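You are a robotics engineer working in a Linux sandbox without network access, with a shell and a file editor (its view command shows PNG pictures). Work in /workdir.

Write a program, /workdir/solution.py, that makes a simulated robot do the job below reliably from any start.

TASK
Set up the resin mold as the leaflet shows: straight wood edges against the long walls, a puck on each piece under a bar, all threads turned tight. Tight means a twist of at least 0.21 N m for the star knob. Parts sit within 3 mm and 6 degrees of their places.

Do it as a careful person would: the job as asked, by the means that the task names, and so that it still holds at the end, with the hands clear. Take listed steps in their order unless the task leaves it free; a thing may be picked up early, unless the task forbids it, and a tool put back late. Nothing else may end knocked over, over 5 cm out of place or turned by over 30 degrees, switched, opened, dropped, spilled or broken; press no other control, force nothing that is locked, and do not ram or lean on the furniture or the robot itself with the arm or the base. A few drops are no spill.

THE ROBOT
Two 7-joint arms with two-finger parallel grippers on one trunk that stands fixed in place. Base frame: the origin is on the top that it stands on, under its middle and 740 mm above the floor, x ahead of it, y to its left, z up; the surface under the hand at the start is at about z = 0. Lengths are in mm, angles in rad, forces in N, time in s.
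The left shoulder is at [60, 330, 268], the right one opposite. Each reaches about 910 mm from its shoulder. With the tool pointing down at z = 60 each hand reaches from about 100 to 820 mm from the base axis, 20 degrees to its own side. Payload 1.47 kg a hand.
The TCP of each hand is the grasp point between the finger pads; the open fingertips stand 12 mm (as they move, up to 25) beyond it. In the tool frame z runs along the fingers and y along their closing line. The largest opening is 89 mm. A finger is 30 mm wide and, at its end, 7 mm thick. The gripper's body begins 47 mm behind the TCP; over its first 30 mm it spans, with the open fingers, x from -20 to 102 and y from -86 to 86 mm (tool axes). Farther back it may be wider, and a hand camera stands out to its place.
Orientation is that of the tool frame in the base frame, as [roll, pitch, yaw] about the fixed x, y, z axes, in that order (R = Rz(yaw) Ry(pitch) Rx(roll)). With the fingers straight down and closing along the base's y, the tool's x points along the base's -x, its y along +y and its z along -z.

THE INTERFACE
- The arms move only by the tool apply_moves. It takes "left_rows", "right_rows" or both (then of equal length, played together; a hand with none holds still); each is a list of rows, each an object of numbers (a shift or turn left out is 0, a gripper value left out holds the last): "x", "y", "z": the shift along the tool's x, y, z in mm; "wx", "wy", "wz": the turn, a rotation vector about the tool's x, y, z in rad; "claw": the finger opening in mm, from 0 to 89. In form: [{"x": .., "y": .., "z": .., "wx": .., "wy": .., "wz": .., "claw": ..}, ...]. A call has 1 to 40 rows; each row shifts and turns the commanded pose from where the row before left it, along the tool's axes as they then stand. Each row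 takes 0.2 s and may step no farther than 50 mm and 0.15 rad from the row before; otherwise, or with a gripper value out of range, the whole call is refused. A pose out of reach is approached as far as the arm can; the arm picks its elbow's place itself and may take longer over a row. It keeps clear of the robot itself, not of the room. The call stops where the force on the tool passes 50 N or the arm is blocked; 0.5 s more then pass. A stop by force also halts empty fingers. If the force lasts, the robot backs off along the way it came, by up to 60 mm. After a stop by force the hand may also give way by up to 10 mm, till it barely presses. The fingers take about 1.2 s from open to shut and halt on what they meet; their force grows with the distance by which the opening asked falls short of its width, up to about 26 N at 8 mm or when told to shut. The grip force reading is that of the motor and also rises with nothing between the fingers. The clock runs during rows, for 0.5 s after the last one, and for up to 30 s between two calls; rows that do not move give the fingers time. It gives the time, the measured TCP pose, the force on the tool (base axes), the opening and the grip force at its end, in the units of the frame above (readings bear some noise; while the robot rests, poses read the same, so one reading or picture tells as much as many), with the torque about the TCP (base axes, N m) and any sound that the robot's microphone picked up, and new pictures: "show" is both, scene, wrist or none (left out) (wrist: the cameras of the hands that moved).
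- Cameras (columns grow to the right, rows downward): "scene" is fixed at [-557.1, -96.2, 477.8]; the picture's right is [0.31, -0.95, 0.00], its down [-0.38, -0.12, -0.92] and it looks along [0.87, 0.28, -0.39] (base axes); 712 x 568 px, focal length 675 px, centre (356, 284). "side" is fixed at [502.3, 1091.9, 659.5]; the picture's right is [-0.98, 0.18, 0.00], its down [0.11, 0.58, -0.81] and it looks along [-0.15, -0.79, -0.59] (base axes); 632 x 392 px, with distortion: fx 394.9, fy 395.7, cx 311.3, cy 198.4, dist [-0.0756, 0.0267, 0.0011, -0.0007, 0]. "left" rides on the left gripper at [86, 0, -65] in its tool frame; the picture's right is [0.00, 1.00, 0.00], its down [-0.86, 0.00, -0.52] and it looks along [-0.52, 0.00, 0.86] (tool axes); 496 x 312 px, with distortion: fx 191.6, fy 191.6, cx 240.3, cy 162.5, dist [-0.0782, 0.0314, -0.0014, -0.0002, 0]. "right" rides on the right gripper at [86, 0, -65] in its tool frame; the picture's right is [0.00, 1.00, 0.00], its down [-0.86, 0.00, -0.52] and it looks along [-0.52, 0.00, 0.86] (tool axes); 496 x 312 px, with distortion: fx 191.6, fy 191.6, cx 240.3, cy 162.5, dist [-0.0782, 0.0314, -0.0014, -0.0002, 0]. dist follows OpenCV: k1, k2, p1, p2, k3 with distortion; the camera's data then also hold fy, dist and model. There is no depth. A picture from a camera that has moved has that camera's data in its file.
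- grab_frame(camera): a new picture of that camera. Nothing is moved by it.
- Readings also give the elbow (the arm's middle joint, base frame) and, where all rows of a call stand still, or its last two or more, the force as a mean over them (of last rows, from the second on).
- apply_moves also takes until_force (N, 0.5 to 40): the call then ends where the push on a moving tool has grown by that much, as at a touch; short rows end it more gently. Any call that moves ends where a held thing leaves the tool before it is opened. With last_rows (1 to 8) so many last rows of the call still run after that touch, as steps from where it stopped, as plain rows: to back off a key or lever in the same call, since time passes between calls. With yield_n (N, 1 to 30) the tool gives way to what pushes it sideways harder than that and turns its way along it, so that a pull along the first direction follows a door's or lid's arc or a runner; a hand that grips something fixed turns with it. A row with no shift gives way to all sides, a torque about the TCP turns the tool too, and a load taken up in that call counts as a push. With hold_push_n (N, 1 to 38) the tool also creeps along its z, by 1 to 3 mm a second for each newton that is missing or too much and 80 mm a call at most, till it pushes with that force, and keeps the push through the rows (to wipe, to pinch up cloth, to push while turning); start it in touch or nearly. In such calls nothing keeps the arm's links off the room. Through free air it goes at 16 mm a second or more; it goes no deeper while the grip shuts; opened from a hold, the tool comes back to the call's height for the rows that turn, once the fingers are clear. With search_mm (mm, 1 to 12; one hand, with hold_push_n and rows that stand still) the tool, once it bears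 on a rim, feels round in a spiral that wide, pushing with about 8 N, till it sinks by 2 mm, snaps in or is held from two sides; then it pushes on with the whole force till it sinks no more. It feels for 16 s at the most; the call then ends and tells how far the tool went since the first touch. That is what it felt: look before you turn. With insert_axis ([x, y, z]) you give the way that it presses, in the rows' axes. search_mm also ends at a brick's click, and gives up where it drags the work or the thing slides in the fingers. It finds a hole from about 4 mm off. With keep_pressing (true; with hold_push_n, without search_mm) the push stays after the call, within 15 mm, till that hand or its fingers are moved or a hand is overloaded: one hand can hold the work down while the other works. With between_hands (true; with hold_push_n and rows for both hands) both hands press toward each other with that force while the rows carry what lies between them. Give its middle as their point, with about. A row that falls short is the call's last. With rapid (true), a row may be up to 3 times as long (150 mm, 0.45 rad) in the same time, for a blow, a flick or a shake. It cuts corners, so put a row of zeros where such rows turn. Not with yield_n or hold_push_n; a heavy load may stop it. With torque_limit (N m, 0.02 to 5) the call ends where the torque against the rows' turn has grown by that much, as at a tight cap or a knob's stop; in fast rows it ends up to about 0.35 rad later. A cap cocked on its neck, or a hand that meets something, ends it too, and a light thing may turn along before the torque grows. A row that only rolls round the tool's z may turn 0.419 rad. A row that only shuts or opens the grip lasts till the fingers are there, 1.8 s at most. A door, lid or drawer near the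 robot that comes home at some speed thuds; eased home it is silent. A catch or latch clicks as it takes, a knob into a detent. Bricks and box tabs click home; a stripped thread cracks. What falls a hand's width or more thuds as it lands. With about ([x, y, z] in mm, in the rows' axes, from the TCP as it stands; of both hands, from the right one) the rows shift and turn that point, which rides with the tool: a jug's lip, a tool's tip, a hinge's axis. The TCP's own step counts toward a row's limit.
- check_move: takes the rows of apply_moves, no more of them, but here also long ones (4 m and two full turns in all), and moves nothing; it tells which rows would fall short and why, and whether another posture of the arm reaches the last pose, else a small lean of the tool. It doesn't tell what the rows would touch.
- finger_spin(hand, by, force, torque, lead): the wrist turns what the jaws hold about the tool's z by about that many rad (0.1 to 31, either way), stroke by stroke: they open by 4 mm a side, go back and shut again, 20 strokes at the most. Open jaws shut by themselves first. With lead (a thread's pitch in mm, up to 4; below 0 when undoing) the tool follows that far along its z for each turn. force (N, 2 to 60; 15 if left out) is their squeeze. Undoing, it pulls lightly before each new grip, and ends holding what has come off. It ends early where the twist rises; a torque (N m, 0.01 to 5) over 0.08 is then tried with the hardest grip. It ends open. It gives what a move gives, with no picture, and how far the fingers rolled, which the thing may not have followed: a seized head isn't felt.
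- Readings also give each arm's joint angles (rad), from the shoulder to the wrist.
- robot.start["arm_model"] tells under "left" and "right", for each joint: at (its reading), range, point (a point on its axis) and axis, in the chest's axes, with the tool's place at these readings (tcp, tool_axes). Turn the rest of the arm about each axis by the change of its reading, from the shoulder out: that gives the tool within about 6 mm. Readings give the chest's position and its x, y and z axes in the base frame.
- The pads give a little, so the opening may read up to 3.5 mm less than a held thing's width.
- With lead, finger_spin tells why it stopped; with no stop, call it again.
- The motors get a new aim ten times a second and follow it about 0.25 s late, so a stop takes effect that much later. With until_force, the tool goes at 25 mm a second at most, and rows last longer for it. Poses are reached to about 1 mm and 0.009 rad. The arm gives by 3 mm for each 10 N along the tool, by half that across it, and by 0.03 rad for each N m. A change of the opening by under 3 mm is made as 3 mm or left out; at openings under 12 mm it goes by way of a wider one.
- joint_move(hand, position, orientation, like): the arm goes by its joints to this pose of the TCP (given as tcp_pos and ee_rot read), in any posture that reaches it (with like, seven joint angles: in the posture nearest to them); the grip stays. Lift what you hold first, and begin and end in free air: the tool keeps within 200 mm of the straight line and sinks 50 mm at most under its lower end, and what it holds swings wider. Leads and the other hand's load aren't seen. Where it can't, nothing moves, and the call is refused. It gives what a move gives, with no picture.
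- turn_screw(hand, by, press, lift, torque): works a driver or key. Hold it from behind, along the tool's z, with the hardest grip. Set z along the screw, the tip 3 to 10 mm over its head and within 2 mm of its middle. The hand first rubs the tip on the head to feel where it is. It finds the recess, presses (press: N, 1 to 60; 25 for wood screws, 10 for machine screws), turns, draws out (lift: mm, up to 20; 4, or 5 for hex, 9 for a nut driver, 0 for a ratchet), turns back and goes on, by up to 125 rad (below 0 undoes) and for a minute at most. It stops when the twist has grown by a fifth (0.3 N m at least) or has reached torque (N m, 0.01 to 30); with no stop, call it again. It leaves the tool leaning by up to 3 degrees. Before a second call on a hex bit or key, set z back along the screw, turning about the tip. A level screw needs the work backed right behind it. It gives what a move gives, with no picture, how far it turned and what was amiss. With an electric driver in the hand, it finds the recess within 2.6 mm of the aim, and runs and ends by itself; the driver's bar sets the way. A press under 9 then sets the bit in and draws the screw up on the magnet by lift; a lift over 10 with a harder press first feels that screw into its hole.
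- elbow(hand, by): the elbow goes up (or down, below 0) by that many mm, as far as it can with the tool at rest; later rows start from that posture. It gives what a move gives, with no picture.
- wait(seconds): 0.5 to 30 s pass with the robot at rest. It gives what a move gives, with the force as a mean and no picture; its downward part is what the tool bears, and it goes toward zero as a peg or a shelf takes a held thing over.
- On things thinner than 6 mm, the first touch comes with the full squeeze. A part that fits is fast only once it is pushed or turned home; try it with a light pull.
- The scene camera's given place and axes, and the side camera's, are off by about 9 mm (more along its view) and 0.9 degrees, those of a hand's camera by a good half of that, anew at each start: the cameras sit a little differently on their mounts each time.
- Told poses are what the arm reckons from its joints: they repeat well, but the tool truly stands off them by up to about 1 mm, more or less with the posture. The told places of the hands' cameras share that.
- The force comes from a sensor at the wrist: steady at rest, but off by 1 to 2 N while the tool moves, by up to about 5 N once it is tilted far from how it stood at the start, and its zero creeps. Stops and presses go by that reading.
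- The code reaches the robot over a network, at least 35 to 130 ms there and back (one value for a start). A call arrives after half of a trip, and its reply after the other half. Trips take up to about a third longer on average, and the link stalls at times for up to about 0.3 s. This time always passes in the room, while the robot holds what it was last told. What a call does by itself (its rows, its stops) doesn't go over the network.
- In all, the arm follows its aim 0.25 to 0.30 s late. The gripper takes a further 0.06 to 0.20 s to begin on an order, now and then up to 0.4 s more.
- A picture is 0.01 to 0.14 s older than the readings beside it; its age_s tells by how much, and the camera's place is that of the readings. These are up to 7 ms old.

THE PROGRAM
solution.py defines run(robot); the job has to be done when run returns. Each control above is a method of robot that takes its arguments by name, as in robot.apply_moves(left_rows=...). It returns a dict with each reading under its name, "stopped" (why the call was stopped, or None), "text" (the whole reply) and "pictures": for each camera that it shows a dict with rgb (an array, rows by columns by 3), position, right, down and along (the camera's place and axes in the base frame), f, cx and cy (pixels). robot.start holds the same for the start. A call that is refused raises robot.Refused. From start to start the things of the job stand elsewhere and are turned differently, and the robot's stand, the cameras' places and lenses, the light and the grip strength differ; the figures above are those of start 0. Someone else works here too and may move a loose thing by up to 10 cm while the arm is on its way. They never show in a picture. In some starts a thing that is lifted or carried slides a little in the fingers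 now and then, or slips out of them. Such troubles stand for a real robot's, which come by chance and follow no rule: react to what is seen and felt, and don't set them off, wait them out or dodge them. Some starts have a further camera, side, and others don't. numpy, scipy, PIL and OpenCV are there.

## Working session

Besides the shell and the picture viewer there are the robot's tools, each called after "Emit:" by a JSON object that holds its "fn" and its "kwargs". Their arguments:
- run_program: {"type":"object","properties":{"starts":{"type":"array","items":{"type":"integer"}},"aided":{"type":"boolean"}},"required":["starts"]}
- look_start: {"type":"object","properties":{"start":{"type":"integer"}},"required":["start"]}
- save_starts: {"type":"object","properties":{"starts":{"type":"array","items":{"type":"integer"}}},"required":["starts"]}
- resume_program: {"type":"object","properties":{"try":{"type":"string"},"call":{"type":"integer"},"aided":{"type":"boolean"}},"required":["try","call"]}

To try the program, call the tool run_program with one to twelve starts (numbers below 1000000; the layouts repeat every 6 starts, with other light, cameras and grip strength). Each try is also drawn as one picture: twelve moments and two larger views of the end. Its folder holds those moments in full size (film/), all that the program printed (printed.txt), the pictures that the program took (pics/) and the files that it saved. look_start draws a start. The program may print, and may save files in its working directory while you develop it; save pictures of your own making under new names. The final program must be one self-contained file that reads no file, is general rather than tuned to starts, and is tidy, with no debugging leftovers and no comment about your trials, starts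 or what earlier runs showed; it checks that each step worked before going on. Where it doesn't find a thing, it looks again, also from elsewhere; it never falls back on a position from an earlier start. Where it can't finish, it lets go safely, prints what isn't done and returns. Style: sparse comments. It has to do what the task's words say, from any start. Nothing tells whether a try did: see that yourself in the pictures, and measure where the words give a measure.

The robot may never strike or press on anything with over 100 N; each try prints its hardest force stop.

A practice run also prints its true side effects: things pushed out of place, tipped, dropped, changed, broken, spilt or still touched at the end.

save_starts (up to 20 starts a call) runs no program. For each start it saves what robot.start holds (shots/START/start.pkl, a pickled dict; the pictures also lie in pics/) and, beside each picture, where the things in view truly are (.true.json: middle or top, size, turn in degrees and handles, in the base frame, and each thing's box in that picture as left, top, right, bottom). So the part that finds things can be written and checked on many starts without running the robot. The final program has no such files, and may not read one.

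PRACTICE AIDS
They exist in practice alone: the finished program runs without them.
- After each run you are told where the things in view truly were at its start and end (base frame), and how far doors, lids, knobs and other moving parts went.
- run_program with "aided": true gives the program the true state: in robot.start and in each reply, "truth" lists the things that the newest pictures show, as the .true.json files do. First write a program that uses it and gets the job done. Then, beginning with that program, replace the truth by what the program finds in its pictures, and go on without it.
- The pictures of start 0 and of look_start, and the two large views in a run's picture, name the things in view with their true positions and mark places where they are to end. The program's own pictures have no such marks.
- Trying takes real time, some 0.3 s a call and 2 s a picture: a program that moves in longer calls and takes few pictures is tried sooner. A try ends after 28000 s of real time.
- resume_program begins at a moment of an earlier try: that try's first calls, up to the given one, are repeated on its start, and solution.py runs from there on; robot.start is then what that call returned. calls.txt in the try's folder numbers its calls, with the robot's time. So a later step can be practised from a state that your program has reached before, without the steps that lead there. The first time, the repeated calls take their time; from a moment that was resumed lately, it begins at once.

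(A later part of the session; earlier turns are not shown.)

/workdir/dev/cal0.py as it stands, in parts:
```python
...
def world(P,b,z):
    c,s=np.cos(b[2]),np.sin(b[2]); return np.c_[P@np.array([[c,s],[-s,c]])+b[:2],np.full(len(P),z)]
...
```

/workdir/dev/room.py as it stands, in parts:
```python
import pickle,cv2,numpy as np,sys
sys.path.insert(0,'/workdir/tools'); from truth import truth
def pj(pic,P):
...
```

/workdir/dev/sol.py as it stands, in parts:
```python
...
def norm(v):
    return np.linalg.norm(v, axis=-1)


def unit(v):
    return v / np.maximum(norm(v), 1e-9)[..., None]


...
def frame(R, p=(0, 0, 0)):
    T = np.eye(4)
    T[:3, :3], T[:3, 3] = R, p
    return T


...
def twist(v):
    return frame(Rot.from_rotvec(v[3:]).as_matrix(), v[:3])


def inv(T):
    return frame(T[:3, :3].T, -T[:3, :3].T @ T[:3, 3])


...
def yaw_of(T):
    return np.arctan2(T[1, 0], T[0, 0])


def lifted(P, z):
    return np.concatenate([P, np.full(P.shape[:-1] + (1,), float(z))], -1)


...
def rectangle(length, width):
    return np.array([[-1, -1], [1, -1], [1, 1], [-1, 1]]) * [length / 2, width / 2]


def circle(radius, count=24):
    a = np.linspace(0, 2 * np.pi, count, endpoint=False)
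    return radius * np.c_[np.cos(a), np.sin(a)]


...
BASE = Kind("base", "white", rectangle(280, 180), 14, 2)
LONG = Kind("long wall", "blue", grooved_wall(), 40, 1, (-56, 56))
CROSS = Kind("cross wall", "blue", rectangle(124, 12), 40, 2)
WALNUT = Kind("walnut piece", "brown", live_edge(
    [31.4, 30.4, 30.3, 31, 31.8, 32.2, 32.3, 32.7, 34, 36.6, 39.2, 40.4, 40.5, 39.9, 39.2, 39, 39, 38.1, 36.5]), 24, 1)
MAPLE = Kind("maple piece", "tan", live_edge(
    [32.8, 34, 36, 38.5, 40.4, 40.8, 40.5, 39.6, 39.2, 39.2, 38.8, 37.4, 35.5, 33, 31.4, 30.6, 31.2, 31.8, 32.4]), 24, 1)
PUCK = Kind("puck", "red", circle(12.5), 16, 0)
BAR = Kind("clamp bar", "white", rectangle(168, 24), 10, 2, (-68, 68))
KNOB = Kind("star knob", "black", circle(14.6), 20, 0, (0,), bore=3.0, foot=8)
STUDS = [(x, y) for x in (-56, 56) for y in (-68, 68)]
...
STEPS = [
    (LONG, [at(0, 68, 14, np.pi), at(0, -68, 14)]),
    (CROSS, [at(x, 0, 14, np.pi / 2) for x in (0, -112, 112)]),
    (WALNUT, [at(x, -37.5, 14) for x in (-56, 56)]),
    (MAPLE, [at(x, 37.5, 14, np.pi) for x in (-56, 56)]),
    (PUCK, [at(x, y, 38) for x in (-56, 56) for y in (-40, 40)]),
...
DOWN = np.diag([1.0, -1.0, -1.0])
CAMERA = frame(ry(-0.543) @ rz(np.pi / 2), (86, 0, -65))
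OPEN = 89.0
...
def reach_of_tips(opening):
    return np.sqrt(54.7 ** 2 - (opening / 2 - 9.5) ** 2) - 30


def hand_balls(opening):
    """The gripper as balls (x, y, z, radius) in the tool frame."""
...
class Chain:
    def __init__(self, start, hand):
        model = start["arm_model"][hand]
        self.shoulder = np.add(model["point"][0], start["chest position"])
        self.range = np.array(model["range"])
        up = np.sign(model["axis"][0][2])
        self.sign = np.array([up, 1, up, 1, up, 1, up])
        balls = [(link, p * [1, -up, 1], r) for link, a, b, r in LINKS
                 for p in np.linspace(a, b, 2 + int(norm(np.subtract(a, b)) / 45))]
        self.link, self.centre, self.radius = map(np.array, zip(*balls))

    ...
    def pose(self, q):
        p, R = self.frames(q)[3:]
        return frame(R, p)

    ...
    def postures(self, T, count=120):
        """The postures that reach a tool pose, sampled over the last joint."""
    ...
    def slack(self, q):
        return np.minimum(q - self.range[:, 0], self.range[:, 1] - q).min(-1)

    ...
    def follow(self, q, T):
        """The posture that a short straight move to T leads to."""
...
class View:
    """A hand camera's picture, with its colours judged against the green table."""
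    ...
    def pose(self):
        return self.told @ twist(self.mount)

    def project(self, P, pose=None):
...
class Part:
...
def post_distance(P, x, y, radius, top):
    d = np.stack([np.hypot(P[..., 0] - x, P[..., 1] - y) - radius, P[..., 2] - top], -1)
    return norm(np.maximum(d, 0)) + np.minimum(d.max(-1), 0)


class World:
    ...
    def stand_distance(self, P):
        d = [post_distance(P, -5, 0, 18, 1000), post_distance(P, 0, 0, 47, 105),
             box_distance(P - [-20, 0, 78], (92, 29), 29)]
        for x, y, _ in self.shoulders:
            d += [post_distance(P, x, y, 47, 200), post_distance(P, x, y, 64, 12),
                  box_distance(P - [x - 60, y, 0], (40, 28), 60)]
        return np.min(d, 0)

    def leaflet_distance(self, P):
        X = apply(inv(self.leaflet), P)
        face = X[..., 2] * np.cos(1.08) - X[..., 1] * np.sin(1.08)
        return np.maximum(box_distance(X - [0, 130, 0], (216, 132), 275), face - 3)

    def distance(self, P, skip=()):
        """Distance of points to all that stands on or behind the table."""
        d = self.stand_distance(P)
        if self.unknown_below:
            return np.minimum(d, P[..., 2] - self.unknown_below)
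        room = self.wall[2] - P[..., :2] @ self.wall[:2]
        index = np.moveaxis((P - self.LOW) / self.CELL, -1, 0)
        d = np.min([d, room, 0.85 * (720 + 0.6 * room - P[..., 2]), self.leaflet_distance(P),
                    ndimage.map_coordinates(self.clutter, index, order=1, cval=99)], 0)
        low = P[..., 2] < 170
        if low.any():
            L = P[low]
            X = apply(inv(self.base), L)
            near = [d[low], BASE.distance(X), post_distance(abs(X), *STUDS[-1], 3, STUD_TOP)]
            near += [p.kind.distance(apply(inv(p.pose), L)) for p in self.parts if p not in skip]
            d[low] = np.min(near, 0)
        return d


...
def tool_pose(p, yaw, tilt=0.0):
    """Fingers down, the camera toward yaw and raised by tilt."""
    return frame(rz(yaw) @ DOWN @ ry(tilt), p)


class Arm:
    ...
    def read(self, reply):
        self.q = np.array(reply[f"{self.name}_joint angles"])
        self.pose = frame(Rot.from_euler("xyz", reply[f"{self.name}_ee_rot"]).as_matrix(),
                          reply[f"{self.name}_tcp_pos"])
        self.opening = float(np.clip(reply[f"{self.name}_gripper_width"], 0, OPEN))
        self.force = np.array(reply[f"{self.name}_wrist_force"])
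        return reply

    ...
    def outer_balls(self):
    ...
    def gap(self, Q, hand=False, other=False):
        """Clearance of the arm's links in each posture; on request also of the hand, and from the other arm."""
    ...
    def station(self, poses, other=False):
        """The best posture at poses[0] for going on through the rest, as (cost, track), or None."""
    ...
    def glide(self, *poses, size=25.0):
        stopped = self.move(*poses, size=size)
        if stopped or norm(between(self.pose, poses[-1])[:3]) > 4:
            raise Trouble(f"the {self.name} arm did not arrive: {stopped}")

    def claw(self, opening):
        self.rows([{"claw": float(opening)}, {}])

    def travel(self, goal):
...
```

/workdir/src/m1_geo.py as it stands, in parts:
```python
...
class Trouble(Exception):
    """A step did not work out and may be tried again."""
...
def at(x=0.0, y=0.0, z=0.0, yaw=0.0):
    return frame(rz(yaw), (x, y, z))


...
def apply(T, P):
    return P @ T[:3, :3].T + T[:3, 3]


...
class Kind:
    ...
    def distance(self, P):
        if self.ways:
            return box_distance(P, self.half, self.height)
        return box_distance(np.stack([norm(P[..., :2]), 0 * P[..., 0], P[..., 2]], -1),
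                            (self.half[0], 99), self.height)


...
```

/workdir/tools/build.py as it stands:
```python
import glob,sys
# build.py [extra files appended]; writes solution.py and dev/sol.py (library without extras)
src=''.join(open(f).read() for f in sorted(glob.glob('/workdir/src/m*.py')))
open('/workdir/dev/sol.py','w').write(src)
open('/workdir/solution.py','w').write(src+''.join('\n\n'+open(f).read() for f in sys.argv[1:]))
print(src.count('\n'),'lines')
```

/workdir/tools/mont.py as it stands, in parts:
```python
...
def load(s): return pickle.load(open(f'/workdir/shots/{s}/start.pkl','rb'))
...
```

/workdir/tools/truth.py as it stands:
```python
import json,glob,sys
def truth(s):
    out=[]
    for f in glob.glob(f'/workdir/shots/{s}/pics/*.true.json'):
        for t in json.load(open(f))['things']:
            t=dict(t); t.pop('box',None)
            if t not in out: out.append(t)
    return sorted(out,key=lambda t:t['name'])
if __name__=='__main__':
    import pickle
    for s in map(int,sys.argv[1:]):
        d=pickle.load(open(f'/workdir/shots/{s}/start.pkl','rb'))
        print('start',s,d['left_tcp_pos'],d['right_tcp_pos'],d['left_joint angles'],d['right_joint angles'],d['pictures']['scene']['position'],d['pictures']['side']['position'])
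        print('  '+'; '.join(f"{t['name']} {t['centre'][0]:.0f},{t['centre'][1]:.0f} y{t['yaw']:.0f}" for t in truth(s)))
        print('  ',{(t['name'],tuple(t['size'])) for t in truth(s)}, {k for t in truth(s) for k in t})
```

```bash
cd /workdir && cat > src/m6_job.py <<'E'


# ---------------------------------------------------------------- the job

class Job:
    def __init__(self, robot):
        self.robot = robot
        self.arms = [Arm(robot, name) for name in ("left", "right")]
        self.world = World([arm.chain.shoulder for arm in self.arms])
        for arm, other in zip(self.arms, self.arms[::-1]):
            arm.world, arm.other = self.world, other
        self.views = []

    def look(self, arm):
        self.views.append(arm.look())
        return self.views[-1]

    def visit(self, options):
        """Brings a hand to the cheapest that it can reach of the (cost, arm, pose) options."""
        best = None
        for cost, arm, T in sorted(options, key=lambda o: o[0]):
            if best and cost > best[0] - 0.5:
                break
            balls = arm.outer_balls()
            if (self.world.distance(apply(T, balls[:, :3]), (arm.held,)) - balls[:, 3]).min() > 20:
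                found = arm.station([T], other=True)
                if found and arm.gap(found[1], True, True)[0] > 20 and (not best or cost + found[0] < best[0]):
                    best = cost + found[0], arm, found[1][0]
        if best is None:
            raise Trouble("no free pose to go to")
        best[1].travel(best[2])
        return best[1]

    def look_around(self):
        """First pictures, from above everything and close to the robot."""
        for arm in self.arms:
            self.views.append(View(self.robot.start["pictures"][arm.name], arm))
            arm.claw(OPEN)
            if arm.pose[2, 3] < 345:
                arm.glide(at(z=350 - arm.pose[2, 3]) @ arm.pose)
        for yaw in np.radians([150, 60, -30, -120]):
            for arm in self.arms:
                side = np.sign(arm.chain.shoulder[1])
                self.visit([(abs(x - 330) / 20 + abs(y - 170) / 20, arm, tool_pose((x, side * y, 380), -side * yaw))
                            for x in (290, 330, 370) for y in (130, 170, 210, 250)])
                self.look(arm)
E
cat > dev/rec.py <<'E'
import pickle, time
class Rec:
    """Dev wrapper: logs calls, keeps pictures."""
    def __init__(s, robot):
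        s._r=robot; s.Refused=robot.Refused; s.start=dict(robot.start); s.log=[]; s.pics=[]; s.w={}; s.n=0
        if 'arm_model' not in s.start: s.start['arm_model']=pickle.load(open('/workdir/shots/0/start.pkl','rb'))['arm_model']
        s.t=s.start['time_s']; s.note(s.start); s.f=open('trace.txt','w')
    def note(s,r):
        s.t=r.get('time_s',s.t)
        for h in ('left','right'):
            if h+'_gripper_width' in r: s.w[h]=r[h+'_gripper_width']
            if h in (r.get('pictures') or {}): s.pics.append((h,r['pictures'][h],s.w.get(h,89),s.t,r.get('truth')))
        if r.get('truth'): s.truth=r['truth']
    def __getattr__(s,name):
        def call(**k):
            t=time.time(); r=getattr(s._r,name)(**k); s.note(r); s.n+=1; s.last=r
            h=k.get('hand') or k.get('camera') or ('left' if 'left_rows' in k else 'right' if 'right_rows' in k else '')
            opt={a:(len(b) if 'rows' in a and isinstance(b,list) else b) for a,b in k.items() if a not in('hand','position','orientation','like','camera')}
            line=f"{s.n} t={s.t:.1f} {name} {h} {opt} real={time.time()-t:.1f}"
            if h and h+'_tcp_pos' in r: line+=f" p={r[h+'_tcp_pos']} F={r[h+'_wrist_force']} T={r[h+'_torque']} w={r[h+'_gripper_width']} g={r[h+'_finger_force']} q={[round(v,2) for v in r[h+'_joint angles']]}"
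            if 'like' in k: line+=f" like={[round(v,2) for v in k['like']]}"
            if r.get('stopped'): line+=f" STOP {r['stopped']}"
            if name in('finger_spin',) or 'search_mm' in k or 'sound' in r.get('text','') or 'heard' in r.get('text',''): line+=' TEXT '+' | '.join(l for l in r['text'].splitlines() if not l.startswith(('left_','right_','chest','time_s')))
            print(line,file=s.f,flush=True)
            return r
        return call
    def save(s): pickle.dump(s.pics,open('pics.pkl','wb'))
E
cat > dev/x_survey.py <<'E'
def run(robot):
    import sys; sys.path.insert(0,'/workdir/dev')
    from rec import Rec
    robot=Rec(robot)
    try:
        job=Job(robot); job.look_around()
    finally: robot.save()
E
python tools/build.py dev/x_survey.py
```

```text
771 lines
```

Emit:
{"fn": "run_program", "kwargs": {"starts": [0,3]}}

```text
start 0: the program crashed; ended at 3 s after 3 calls; force stops 0; side effects: none; picture: runs/009_start0/film.png
truly, at the start (base frame, mm): mold base middle [388.0, 201.0, 40.0], turned -129.0 degrees; long wall middle [524.0, 534.0, 20.0], turned -112.0 degrees; long wall middle [573.0, 453.0, 20.0], turned -135.0 degrees; cross wall middle [576.0, 360.0, 20.0], turned -60.0 degrees; cross wall middle [615.0, 318.0, 20.0], turned -57.0 degrees; cross wall middle [772.0, 396.0, 20.0], turned -14.0 degrees; walnut piece middle [139.0, 281.0, 12.0], turned -133.0 degrees; red puck middle [289.0, -127.0, 8.0], turned -123.0 degrees; walnut piece middle [80.0, 147.0, 12.0], turned -121.0 degrees; red puck middle [46.0, -141.0, 8.0], turned -111.0 degrees; maple piece middle [186.0, 60.0, 12.0], turned -142.0 degrees; red puck middle [228.0, -180.0, 8.0], turned -120.0 degrees; maple piece middle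 [89.0, -43.0, 12.0], turned -138.0 degrees; red puck middle [306.0, -202.0, 8.0], turned -142.0 degrees; clamp bar middle [237.0, -8.0, 5.0], turned -51.0 degrees; clamp bar middle [273.0, -42.0, 5.0], turned -45.0 degrees
truly, at the end (base frame, mm): mold base middle [388.0, 201.0, 40.0], turned -129.0 degrees; long wall middle [524.0, 534.0, 20.0], turned -112.0 degrees; long wall middle [573.0, 453.0, 20.0], turned -135.0 degrees; cross wall middle [576.0, 360.0, 20.0], turned -60.0 degrees; cross wall middle [615.0, 318.0, 20.0], turned -57.0 degrees; cross wall middle [772.0, 396.0, 20.0], turned -14.0 degrees; walnut piece middle [139.0, 281.0, 12.0], turned -133.0 degrees; red puck middle [289.0, -127.0, 8.0], turned -123.0 degrees; walnut piece middle [80.0, 147.0, 12.0], turned -121.0 degrees; red puck middle [46.0, -141.0, 8.0], turned -111.0 degrees; maple piece middle [186.0, 60.0, 12.0], turned -142.0 degrees; red puck middle [228.0, -180.0, 8.0], turned -120.0 degrees; maple piece middle [89.0, -43.0, 12.0], turned -138.0 degrees; red puck middle [306.0, -202.0, 8.0], turned -142.0 degrees; clamp bar middle [237.0, -8.0, 5.0], turned -51.0 degrees; clamp bar middle [273.0, -42.0, 5.0], turned -45.0 degrees
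Traceback (most recent call last):
  File "solution.py", line 779, in run
    job=Job(robot); job.look_around()
                    ~~~~~~~~~~~~~~~^^
  File "solution.py", line 769, in look_around
    self.visit([(abs(x - 330) / 20 + abs(y - 170) / 20, arm, tool_pose((x, side * y, 380), -side * yaw))
    ~~~~~~~~~~^^^^^^^^^^^^^^^^^^^^^^^^^^^^^^^^^^^^^^^^^^^^^^^^^^^^^^^^^^^^^^^^^^^^^^^^^^^^^^^^^^^^^^^^^^
  File "solution.py", line 755, in visit
    raise Trouble("no free pose to go to")
<run_path>.Trouble: no free pose to go to

start 3: the program crashed; ended at 4 s after 4 calls; force stops 0; side effects: none; picture: runs/009_start3/film.png
truly, at the start (base frame, mm): mold base middle [440.0, -156.0, 40.0], turned -40.0 degrees; long wall middle [119.0, -5.0, 20.0], turned -50.0 degrees; long wall middle [159.0, 48.0, 20.0], turned -49.0 degrees; cross wall middle [271.0, 5.0, 20.0], turned 45.0 degrees; cross wall middle [267.0, 59.0, 20.0], turned 42.0 degrees; cross wall middle [159.0, 116.0, 20.0], turned 50.0 degrees; walnut piece middle [432.0, -466.0, 12.0], turned -46.0 degrees; red puck middle [804.0, -346.0, 8.0], turned -61.0 degrees; walnut piece middle [616.0, -542.0, 12.0], turned -7.0 degrees; red puck middle [785.0, -500.0, 8.0], turned -17.0 degrees; maple piece middle [563.0, -375.0, 12.0], turned -45.0 degrees; red puck middle [730.0, -431.0, 8.0], turned -10.0 degrees; maple piece middle [664.0, -462.0, 12.0], turned -49.0 degrees; red puck middle [868.0, -420.0, 8.0], turned -33.0 degrees; clamp bar middle [647.0, -344.0, 5.0], turned 35.0 degrees; clamp bar middle [691.0, -285.0, 5.0], turned 48.0 degrees
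truly, at the end (base frame, mm): mold base middle [440.0, -156.0, 40.0], turned -40.0 degrees; long wall middle [119.0, -5.0, 20.0], turned -50.0 degrees; long wall middle [159.0, 48.0, 20.0], turned -49.0 degrees; cross wall middle [271.0, 5.0, 20.0], turned 45.0 degrees; cross wall middle [267.0, 59.0, 20.0], turned 42.0 degrees; cross wall middle [159.0, 116.0, 20.0], turned 50.0 degrees; walnut piece middle [432.0, -466.0, 12.0], turned -46.0 degrees; red puck middle [804.0, -346.0, 8.0], turned -61.0 degrees; walnut piece middle [616.0, -542.0, 12.0], turned -7.0 degrees; red puck middle [785.0, -500.0, 8.0], turned -17.0 degrees; maple piece middle [563.0, -375.0, 12.0], turned -45.0 degrees; red puck middle [730.0, -431.0, 8.0], turned -10.0 degrees; maple piece middle [664.0, -462.0, 12.0], turned -49.0 degrees; red puck middle [868.0, -420.0, 8.0], turned -33.0 degrees; clamp bar middle [647.0, -344.0, 5.0], turned 35.0 degrees; clamp bar middle [691.0, -285.0, 5.0], turned 48.0 degrees
Traceback (most recent call last):
  File "solution.py", line 779, in run
    job=Job(robot); job.look_around()
                    ~~~~~~~~~~~~~~~^^
  File "solution.py", line 769, in look_around
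    self.visit([(abs(x - 330) / 20 + abs(y - 170) / 20, arm, tool_pose((x, side * y, 380), -side * yaw))
    ~~~~~~~~~~^^^^^^^^^^^^^^^^^^^^^^^^^^^^^^^^^^^^^^^^^^^^^^^^^^^^^^^^^^^^^^^^^^^^^^^^^^^^^^^^^^^^^^^^^^
  File "solution.py", line 755, in visit
    raise Trouble("no free pose to go to")
<run_path>.Trouble: no free pose to go to
```

```bash
cd /workdir && python - <<'E'
s=open('src/m4_world.py').read()
s=s.replace('''            return np.minimum(d, P[..., 2] - self.unknown_below)
''','''            own = np.min([200 - norm(P[..., :2] - s[:2]) for s in self.shoulders] + [0 * d], 0)
            own = np.max([200 - norm(P[..., :2] - s[:2]) for s in self.shoulders], 0)
            return np.minimum(d, np.maximum(P[..., 2] - self.unknown_below, 2 * own))
''').replace('''            own = np.min([200 - norm(P[..., :2] - s[:2]) for s in self.shoulders] + [0 * d], 0)
''','')
open('src/m4_world.py','w').write(s)
E
python tools/build.py dev/x_survey.py
cat > dev/fake.py <<'E'
"""Offline stand-in robot: kinematics, crude contacts, flat rendering."""
import sys,pickle; sys.path.insert(0,'/workdir/tools'); sys.path.insert(0,'/workdir/dev')
from sol import *
from truth import truth
NAMES={'mold base':BASE,'long wall':LONG,'cross wall':CROSS,'walnut piece':WALNUT,'maple piece':MAPLE,'red puck':PUCK,'clamp bar':BAR}
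COL={BASE:(205,200,188),LONG:(35,105,150),CROSS:(35,105,150),WALNUT:(92,58,36),MAPLE:(205,172,112),PUCK:(170,32,26),BAR:(185,182,175),KNOB:(42,40,40)}
def true_parts(T):
    out=[]
    for t in T:
        k=NAMES.get(t['name'])
        if k: out.append(Part(k,at(*t['centre'][:2],t['centre'][2]-t['size'][2]/2,np.radians(t['yaw']+(90 if k in(CROSS,BAR) else 0)))))
    return out
def overlap(a,b,gap):
    return min(b.kind.distance(apply(inv(b.pose)@a.pose,lifted(a.kind.points,3))).min(),a.kind.distance(apply(inv(a.pose)@b.pose,lifted(b.kind.points,3))).min())<gap
class Layout: pass
def layout(n):
    """n<6: the practice layouts; else random ones of the same family."""
    rng=np.random.default_rng(n); L=Layout(); src=n%6
    P=true_parts(truth(src)); base=[p for p in P if p.kind is BASE][0]; P=[p for p in P if p is not base]
    th=np.radians(45 if src==3 else -45)   # direction of the room wall
    T0=at(*base.pose[:2,3],0,th-np.pi/2)
    if (base.pose[:2,1]@[np.cos(th),np.sin(th)])<0: base.pose=base.pose@at(yaw=np.pi)
    T=T0
    if n>=6:
        for _ in range(2000):
            th=np.radians(rng.choice([-45,45,-45,45,-30,30,0,-60,60])+rng.normal()*3); r=rng.uniform(380,520); a=rng.normal(-th*.5,.15)
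            T=at(r*np.cos(a),r*np.sin(a),0,th-np.pi/2); S=apply(inv(T),np.array([[60,330,0],[60,-330,0],[0,0,0.]]))
            if S[:,1].max()<190 and S[:,1].min()>-470 and abs(S[:,0]).max()<720: break
        base.pose=T@at(yaw=rng.uniform(-.12,.12))
    L.table=T; L.base=base; S=apply(inv(T),np.array([[60,330,0],[60,-330,0],[0,0,0.]])); L.front=min(-380,S[:,1].min()-90); L.back=370
    L.leaflet=T@at(rng.uniform(-30,30),rng.uniform(160,185),0,rng.uniform(-.15,.15))
    L.junk=[(apply(T,np.array([x,y,0.])),r,h,c) for x,y,r,h,c in [(-690,300,42,225,(215,205,190)),(-590,305,42,215,(215,150,70)),(-420,320,24,45,(50,45,45)),(330,320,14,75,(190,175,60)),(390,320,20,70,(150,140,30)),(460,325,24,45,(45,40,55))]]
    if src==3 and n<6: L.junk=[(p+(T[:3,0]*230 if i<2 else 0),r,h,c) for i,(p,r,h,c) in enumerate(L.junk)]
    L.junk=[j for j in L.junk if min(norm(j[0][:2]-s) for s in ([60,330],[60,-330]))>130]
    W=World([np.array([60,330,268.]),np.array([60,-330,268.])]); W.leaflet=L.leaflet
    def fits(p,others,gap=7):
        X=apply(p.pose,lifted(p.kind.points,5)); Y=apply(inv(T),X)
        return (W.stand_distance(X).min()>2 and W.leaflet_distance(X).min()>12 and not any(overlap(p,o,gap) for o in others+[base]) and min(norm(p.pose[:2,3]-s) for s in ([60,330],[60,-330]))<815
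          and Y[:,1].min()>L.front+20 and all(norm(X[:,:2]-j[0][:2]).min()>j[1]+40 for j in L.junk) and BASE.distance(apply(inv(base.pose),X)).min()>15)
    L.fits=fits
    def scatter(p,M,spread,turn):
        for i in range(3000):
            p.pose=at(*(rng.normal(size=2)*spread*(1+i/100)))@M@at(yaw=rng.normal()*turn)
            if fits(p,done): break
        done.append(p)
    done=[]
    if n>=6:
        for p in P: scatter(p,T@inv(T0)@p.pose@at(yaw=np.pi*(rng.random()<.2)),22,.15)
    else: done=P
    for x in (-110,-40,30,100): scatter(Part(KNOB,None),T@at(x,-155),15,1)
    L.parts=done; return L
class Fake:
    class Refused(Exception): pass
    def __init__(s,n,trouble=0):
        s.rng=np.random.default_rng(n+999); s.L=layout(n); d=pickle.load(open(f'/workdir/shots/{n%52 if n<6 else 1+n%2}/start.pkl','rb')); s.t=0; s.n=0; s.hits={}; s.trouble=trouble
        s.C={h:Chain(d,h) for h in ('left','right')}; s.q={h:np.array(d[h+'_joint angles']) for h in s.C}; s.w={h:89. for h in s.C}; s.held={h:None for h in s.C}
        s.mount={h:s.rng.normal(size=6)*[3,3,6,.006,.006,.006] for h in s.C}; s.proto=d['pictures']['left']; s.npic=0
        if n>=6:
            for h,sg in (('left',1),('right',-1)):
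                for _ in range(200):
                    p=s.L.table[:3,3]+[s.rng.normal()*50,sg*210+s.rng.normal()*50,s.rng.uniform(290,360)]; Q=s.C[h].postures(tool_pose(p,np.pi))
                    if len(Q) and apply(inv(s.L.table),p)[1]<220 and norm(p[:2]-s.C[h].shoulder[:2])>300: s.q[h]=Q[(abs(Q[:,2])+abs(Q[:,4])).argmin()]; break
        s.W=World([c.shoulder for c in s.C.values()]); s.W.leaflet=s.L.leaflet; s.W.base=s.L.base.pose; s.W.parts=s.L.parts; s.W.unknown_below=0
        nrm=s.L.table[:2,1]; s.W.wall=np.r_[nrm,nrm@s.L.table[:2,3]+s.L.back+15]; s.W.clutter=np.full((2,2,2),99.)
        s.start=s.reply(); s.start.update(arm_model=d['arm_model'],pictures={h:s.render(h) for h in s.C}); s.start['chest position']=d['chest position']
    def T(s,h): return s.C[h].pose(s.q[h])
    def reply(s,stopped=None,text=''):
        s.n+=1; r={'stopped':stopped,'text':text,'time_s':s.t,'pictures':{}}
        for h in s.C:
            T=s.T(h); r.update({h+'_tcp_pos':list(T[:3,3]+s.rng.normal(size=3)*.2),h+'_ee_rot':list(Rot.from_matrix(T[:3,:3]).as_euler('xyz')),h+'_wrist_force':[0,0,0],h+'_torque':[0,0,0],h+'_gripper_width':s.w[h],h+'_finger_force':26 if s.held[h] else 0,h+'_joint angles':list(s.q[h])})
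        return r
    def carry(s,h):
        if s.held[h]: s.held[h][0].pose=s.T(h)@s.held[h][1]
    def check(s,h,why):
        c=s.C[h]; B=hand_balls(s.w[h]); C,r=c.balls(s.q[h][None],B); k=np.r_[c.link,np.full(len(B),6)]>0; C,r=C[0,k],r[k]
        skip=[s.held[h][0]] if s.held[h] else []; skip+=[p for p in s.L.parts if p.placed and p.kind in(WALNUT,MAPLE,KNOB)]
        o='left' if h=='right' else 'right'; D,q=s.C[o].balls(s.q[o][None],hand_balls(s.w[o]))
        for name,g in (('world',s.W.distance(C,skip)-r),('table',C[:,2]-r),('arm',(norm(C[:,None]-D[0])-q).min(1)-r),('junk',np.min([post_distance(C,*j[0][:2],j[1],j[2]) for j in s.L.junk],0)-r)):
            if g.min()<-.7: s.hits.setdefault((name,why,h),(s.n,round(g.min(),1),C[g.argmin()].round().tolist(),r[g.argmin()]))
    def support(s,p):
        X=inv(s.L.base.pose)@p.pose
        if BASE.distance(X[:3,3]*[1,1,0])>0: return 0
        for k,slots in STEPS:
            if k is p.kind:
                for S in slots:
                    d=inv(S)@X
                    if norm(d[:2,3])<(25 if k in(WALNUT,MAPLE) else 4 if k is PUCK else 1.2): return 78 if k is KNOB and not p.placed else S[2,3]
        return 54 if p.kind in(CROSS,WALNUT,MAPLE,PUCK) else 79
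    def set_claw(s,h,w):
        T=s.T(h)
        if s.held[h] and w>s.w[h]+1:
            p=s.held[h][0]; s.held[h]=None; z=s.support(p)
            if p.pose[2,3]-z>3: s.hits[('drop',p.kind.name,h)]=(s.n,p.pose[2,3]-z)
            p.pose=at(*p.pose[:2,3],z,yaw_of(p.pose)); p.placed=z>0
        elif s.held[h]: return
        elif w<s.w[h]:
            for p in s.L.parts:
                X=np.concatenate([apply(inv(T)@p.pose,lifted(p.kind.points,z)) for z in (p.kind.height,p.kind.height-4)]); X=X[(abs(X[:,0])<15)&(abs(X[:,1])<s.w[h]/2+1)&(X[:,2]<reach_of_tips(s.w[h])+2)]
                if len(X)>2 and np.ptp(X[:,1])>w:
                    G=inv(T)@p.pose; a=(yaw_of(G)+np.pi/2)%np.pi-np.pi/2 if p.kind.ways else 0
                    s.held[h]=p,at(y=-(X[:,1].max()+X[:,1].min())/2)@at(yaw=-a)@G; s.w[h]=np.ptp(X[:,1])-1; s.carry(h); return
        s.w[h]=w
    def shove(s,h):
        if s.held[h]: return
        B=hand_balls(s.w[h]); X=apply(s.T(h),B[:,:3])
        for p in s.L.parts:
            if p.placed and p.kind in(WALNUT,MAPLE):
                Y=apply(inv(p.pose),X); k=(abs(Y[:,0])<49)&(Y[:,2]<24)&(Y[:,1]>0)
                if k.any():
                    d=(Y[k,1]-B[k,3]-np.interp(Y[k,0],p.kind.outline[:1:-1,0],p.kind.outline[:1:-1,1])).min()
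                    if d<0: p.pose=p.pose@at(y=d)
    def apply_moves(s,left_rows=None,right_rows=None,until_force=None,hold_push_n=None,**k):
        h='left' if left_rows else 'right'; rows=left_rows or right_rows; T=s.T(h); s.t+=.7
        if len(rows)>40: raise s.Refused('too many rows')
        if hold_push_n: rows=rows+[{'z':1}]*30
        for r in rows:
            v=np.array([r.get(a,0) for a in ('x','y','z','wx','wy','wz')],float); s.t+=.2
            if norm(v[:3])>50 or norm(v[3:])>.15: raise s.Refused('row too long')
            T=T@twist(v); q0=s.q[h]; s.q[h]=s.C[h].follow(s.q[h],T); s.carry(h)
            if 'claw' in r: s.set_claw(h,r['claw']); s.t+=.8
            s.shove(h); s.check(h,'rows')
            if s.C[h].slack(s.q[h])<0: s.hits[('limit',h)]=s.n
            if s.held[h]:
                p=s.held[h][0]; d=s.support(p)-p.pose[2,3]
                if d>1.5 and (T[:3,:3]@v[:3])[2]<-.05:
                    s.q[h]=s.C[h].follow(s.q[h],at(z=d-.5)@T); s.carry(h)
                    if not(until_force or hold_push_n): s.hits[('ram',p.kind.name)]=s.n
                    return s.reply(None if hold_push_n else 'force')
        return s.reply()
    def joint_move(s,hand,position,orientation,like):
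        q0=s.q[hand]; s.t+=1+abs(np.subtract(like,q0)).max()*1.3
        for q in np.linspace(q0,like,20): s.q[hand]=q; s.check(hand,'joint')
        s.carry(hand); return s.reply()
    def wait(s,seconds): s.t+=seconds; return s.reply()
    def finger_spin(s,hand,by,force=15,torque=None,lead=0):
        s.t+=abs(by); T=s.T(hand); K=[p for p in s.L.parts if p.kind is KNOB and norm(p.pose[:2,3]-T[:2,3])<4]; s.held[hand]=None; s.w[hand]=38.
        if not K: return s.reply(None,'no stop')
        d=min(by/6.283*lead,K[0].pose[2,3]-64); K[0].placed=True; K[0].pose=at(z=-d)@K[0].pose; s.q[hand]=s.C[hand].follow(s.q[hand],at(z=-d)@T)
        return s.reply(None,'the twist reached the torque' if K[0].pose[2,3]<64.01 else 'no stop')
    def grab_frame(s,camera): s.npic+=1; return {'pictures':{camera:s.render(camera)},'stopped':None}
    def render(s,h):
        told=s.T(h)@CAMERA; cam=told@twist(s.mount[h]); eye=cam[:3,3]; p=s.proto; v=View.__new__(View); v.lens=[p['f'],p['cx'],p['cy']]+list(p['dist'][:4]); im=np.zeros((624,992,3),np.uint8); im[:]=(105,62,40); Ci=inv(cam)
        def poly(P,col):
            if not (apply(Ci,P)[:,2]>5).any(): return
            X=apply(Ci,P)
            for n in ((1,0,1.7),(-1,0,1.7),(0,1,1.1),(0,-1,1.1)):
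                d=X@n
                if (d>=0).all(): continue
                if (d<=0).all(): return
                Y=[]
                for i in range(len(X)):
                    j=(i+1)%len(X)
                    if d[i]>=0: Y.append(X[i])
                    if (d[i]>=0)!=(d[j]>=0): Y.append(X[i]+(X[j]-X[i])*d[i]/(d[i]-d[j]))
                X=np.array(Y)
            x=X/np.maximum(X[:,2:],1e-6); y=np.roll(x,-1,0); m=1+int(norm(x-y).max()*12); x=(x[:,None]+(y-x)[:,None]*(np.arange(m)/m)[:,None]).reshape(-1,3)
            cv2.fillPoly(im,[np.int32((v.project(x,np.eye(4))*2+.5)*16)],[float(c) for c in col],cv2.LINE_8,4)
        def prism(T,O,z0,z1,col,bores=None):
            e=apply(inv(T),eye); A,B=O,np.roll(O,-1,0); N=unit(B-A)[:,::-1]*[1,-1]
            for i in sorted(np.nonzero(((e[:2]-A)*N).sum(1)>0)[0],key=lambda i:-norm(e[:2]-(A[i]+B[i])/2)):
                poly(apply(T,np.array([[*A[i],z0],[*B[i],z0],[*B[i],z1],[*A[i],z1]])),np.array(col)*(.7+.1*N[i,0]))
            poly(apply(T,lifted(O,z1 if e[2]>z1 else z0)),col)
            if bores is not None:
                for b in bores.reshape(-1,16,2): poly(apply(T,lifted(b,z1)),np.array(col)*.35)
        L=s.L; poly(apply(L.table,np.array([[-2000,L.back+15,-740],[2000,L.back+15,-740],[2000,L.back+15,1500],[-2000,L.back+15,1500.]])),(190,185,170))
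        poly(apply(L.table,np.array([[-820,L.front,0],[820,L.front,0],[820,L.back,0],[-820,L.back,0.]])),(112,140,108))
        poly(apply(L.leaflet,np.array([[-180,0,1],[180,0,1],[180,210,1],[-180,210,1.]])),(170,165,150)); prism(L.base.pose,BASE.outline,0,14,COL[BASE])
        jobs=[]
        def add(c,f,*a,layer=0): jobs.append((-layer,norm(c[:2]-eye[:2]),len(jobs),f,a))
        held=[x[0] for x in s.held.values() if x]
        for q in L.parts:
            c=apply(q.pose,np.clip(apply(inv(q.pose),eye)*[1,1,0],[*-q.kind.half,0],[*q.kind.half,0]))
            add(c,prism,q.pose,q.kind.outline,q.kind.foot,q.kind.height,COL[q.kind],q.kind.bores,layer=6 if q in held else {BAR:2,KNOB:4}.get(q.kind,0)*q.placed)
        walls=[q for q in L.parts if q.placed and q.kind is LONG]
        for x,y in STUDS: add(apply(L.base.pose,np.array([x,y,0.])),prism,L.base.pose@at(x,y),circle(3,10),64 if any(q.placed and q.kind is BAR and (inv(L.base.pose)@q.pose)[0,3]*x>0 for q in L.parts) else 54 if any((inv(L.base.pose)@q.pose)[1,3]*y>0 for q in walls) else 14,79,(150,148,142),layer=3)
        for c,r,hh,col in L.junk+[(np.array([60,330,0.]),63,10,(220,218,210)),(np.array([60,-330,0.]),63,10,(220,218,210)),(np.zeros(3),45,85,(110,108,104))]: add(c,prism,at(*c),circle(r,14),0,hh,col,layer=hh>100)
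        for c,r,z0,z1,col in [((60,330),46,10,330,(220,218,210)),((60,-330),46,10,330,(220,218,210)),((-5,0),15,105,900,(50,52,62))]: add(np.array(c),prism,at(*c),circle(r,14),z0,z1,col,layer=5)
        add(np.zeros(2),prism,at(-20),rectangle(180,54),85,105,(35,35,42),layer=4.5)
        add(L.leaflet[:3,3],poly,apply(L.leaflet,np.array([[-212,0,0],[212,0,0],[212,140,262],[-212,140,262.]])),(200,192,175),layer=.5)
        for j in sorted(jobs,key=lambda j:j[:3],reverse=True): j[3](*j[4])
        for sg in (1,-1): prism(s.T(h)@frame(DOWN,(0,sg*(s.w[h]/2+4),reach_of_tips(s.w[h]))),rectangle(30,7),0,60,(22,22,20))
        im=cv2.GaussianBlur(cv2.resize(im,(496,312),interpolation=cv2.INTER_AREA),(0,0),.6)+s.rng.normal(size=(312,496,3))*1.5
        return dict(p,rgb=np.uint8(im.clip(0,255)),position=told[:3,3],right=told[:3,0],down=told[:3,1],along=told[:3,2])
    def score(s):
        bad=[]
        for k,slots in STEPS:
            for S in slots:
                e=min(norm((inv(s.L.base.pose@S)@p.pose)[:3,3]) for p in s.L.parts if p.kind is k)
                if e>2: bad.append((k.name,round(e,1)))
        return bad
def sheet(views,name,cols=4,scale=1):
    ims=[np.uint8(v.rgb if hasattr(v,'rgb') else v) for v in views]; ims+=[0*ims[0]]*(-len(ims)%cols)
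    cv2.imwrite(f'/workdir/view/{name}.png',cv2.resize(np.vstack([np.hstack(ims[i:i+cols]) for i in range(0,len(ims),cols)]),None,fx=scale,fy=scale,interpolation=cv2.INTER_AREA)[...,::-1])
E
cd dev; cat > t1.py <<'E'
from fake import *
import time
for n in (0,1,2,3,4,5,6,7,8,9):
    t=time.time(); r=Fake(n); job=Job(r)
    try: job.look_around()
    except Trouble as e: print('Trouble',e)
    print(n,r.n,round(r.t),r.hits,round(time.time()-t,1),[a.q.round(1) for a in job.arms])
    if n==0: sheet(job.views,'a',scale=.7)
E
python t1.py
```

```text
772 lines
0 20 36 {} 1.0 [array([ 0. , -0.6,  0.3,  2.1,  0.2,  1.6,  2.4]), array([ 0. , -0.6,  0.3,  2.1,  0.2,  1.6,  2.4])]
1 21 32 {} 0.9 [array([ 0. , -0.6,  0.3,  2.1,  0.2,  1.6,  2.4]), array([ 0. , -0.6,  0.3,  2.1,  0.2,  1.6,  2.4])]
2 21 36 {} 1.3 [array([ 0. , -0.6,  0.3,  2.1,  0.2,  1.6,  2.4]), array([ 0. , -0.6,  0.3,  2.1,  0.2,  1.6,  2.4])]
3 21 37 {} 0.7 [array([ 0. , -0.6,  0.3,  2.1,  0.2,  1.6,  2.4]), array([ 0. , -0.6,  0.3,  2.1,  0.2,  1.6,  2.4])]
4 21 37 {} 0.9 [array([ 0. , -0.6,  0.3,  2.1,  0.2,  1.6,  2.4]), array([ 0. , -0.6,  0.3,  2.1,  0.2,  1.6,  2.4])]
5 20 31 {} 0.9 [array([ 0. , -0.6,  0.3,  2.1,  0.2,  1.6,  2.4]), array([ 0. , -0.6,  0.3,  2.1,  0.2,  1.6,  2.4])]
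6 21 31 {} 1.0 [array([ 0. , -0.6,  0.3,  2.1,  0.2,  1.6,  2.4]), array([ 0. , -0.6,  0.3,  2.1,  0.2,  1.6,  2.4])]
7 20 36 {} 0.9 [array([ 0. , -0.6,  0.3,  2.1,  0.2,  1.6,  2.4]), array([ 0. , -0.6,  0.3,  2.1,  0.2,  1.6,  2.4])]
8 20 31 {} 0.8 [array([ 0. , -0.6,  0.3,  2.1,  0.2,  1.6,  2.4]), array([ 0. , -0.6,  0.3,  2.1,  0.2,  1.6,  2.4])]
9 21 37 {} 1.0 [array([ 0. , -0.6,  0.3,  2.1,  0.2,  1.6,  2.4]), array([ 0. , -0.6,  0.3,  2.1,  0.2,  1.6,  2.4])]
```

```bash
cd /workdir/dev; python - <<'E'
import pickle,numpy as np,cv2
R=[]
for s in range(52):
    d=pickle.load(open(f'/workdir/shots/{s}/start.pkl','rb'))
    for h in ('left','right'):
        f=np.float32(d['pictures'][h]['rgb']); sm=cv2.GaussianBlur(f,(0,0),.6)+6; r,g,b=np.moveaxis(sm,-1,0)
        t=(g>1.05*r)&(g>1.08*b)&(g>60)&(r>.65*g)&(b>.62*g); m=np.median(sm[t],0)
        lap=abs(cv2.Laplacian(f[...,1],-1)); R.append((s,h[0],m[0]/m[1],m[2]/m[1],m[1],np.median(lap[t]),np.percentile(lap,99.5),t.mean()))
for k,n in ((2,'r/g'),(3,'b/g'),(4,'G'),(5,'noise'),(6,'sharp'),(7,'frac')):
    R.sort(key=lambda r:r[k]); print(n,[(r[0],r[1],round(float(r[k]),2)) for r in R[:4]+R[-4:]])
E
```

```text
r/g [(12, 'l', 0.75), (5, 'l', 0.76), (10, 'r', 0.76), (45, 'r', 0.76), (4, 'l', 0.86), (49, 'l', 0.87), (18, 'l', 0.88), (33, 'l', 0.93)]
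b/g [(33, 'l', 0.74), (18, 'l', 0.76), (24, 'r', 0.76), (41, 'l', 0.77), (27, 'r', 0.86), (10, 'r', 0.87), (13, 'r', 0.87), (9, 'l', 0.88)]
G [(18, 'r', 104.25), (25, 'r', 107.88), (16, 'r', 108.47), (32, 'r', 109.31), (45, 'r', 175.57), (15, 'r', 178.76), (3, 'r', 183.2), (9, 'r', 183.83)]
noise [(18, 'r', 2.0), (25, 'r', 2.0), (16, 'r', 2.0), (32, 'r', 2.0), (48, 'l', 5.0), (39, 'r', 5.0), (30, 'l', 5.0), (3, 'l', 6.0)]
sharp [(12, 'l', 23.0), (9, 'r', 30.0), (45, 'l', 31.0), (32, 'l', 32.0), (0, 'r', 174.0), (34, 'r', 175.0), (5, 'r', 178.0), (36, 'r', 209.0)]
frac [(44, 'r', 0.17), (1, 'r', 0.19), (18, 'r', 0.2), (28, 'r', 0.21), (3, 'r', 0.5), (21, 'r', 0.51), (9, 'r', 0.52), (18, 'l', 0.52)]
```

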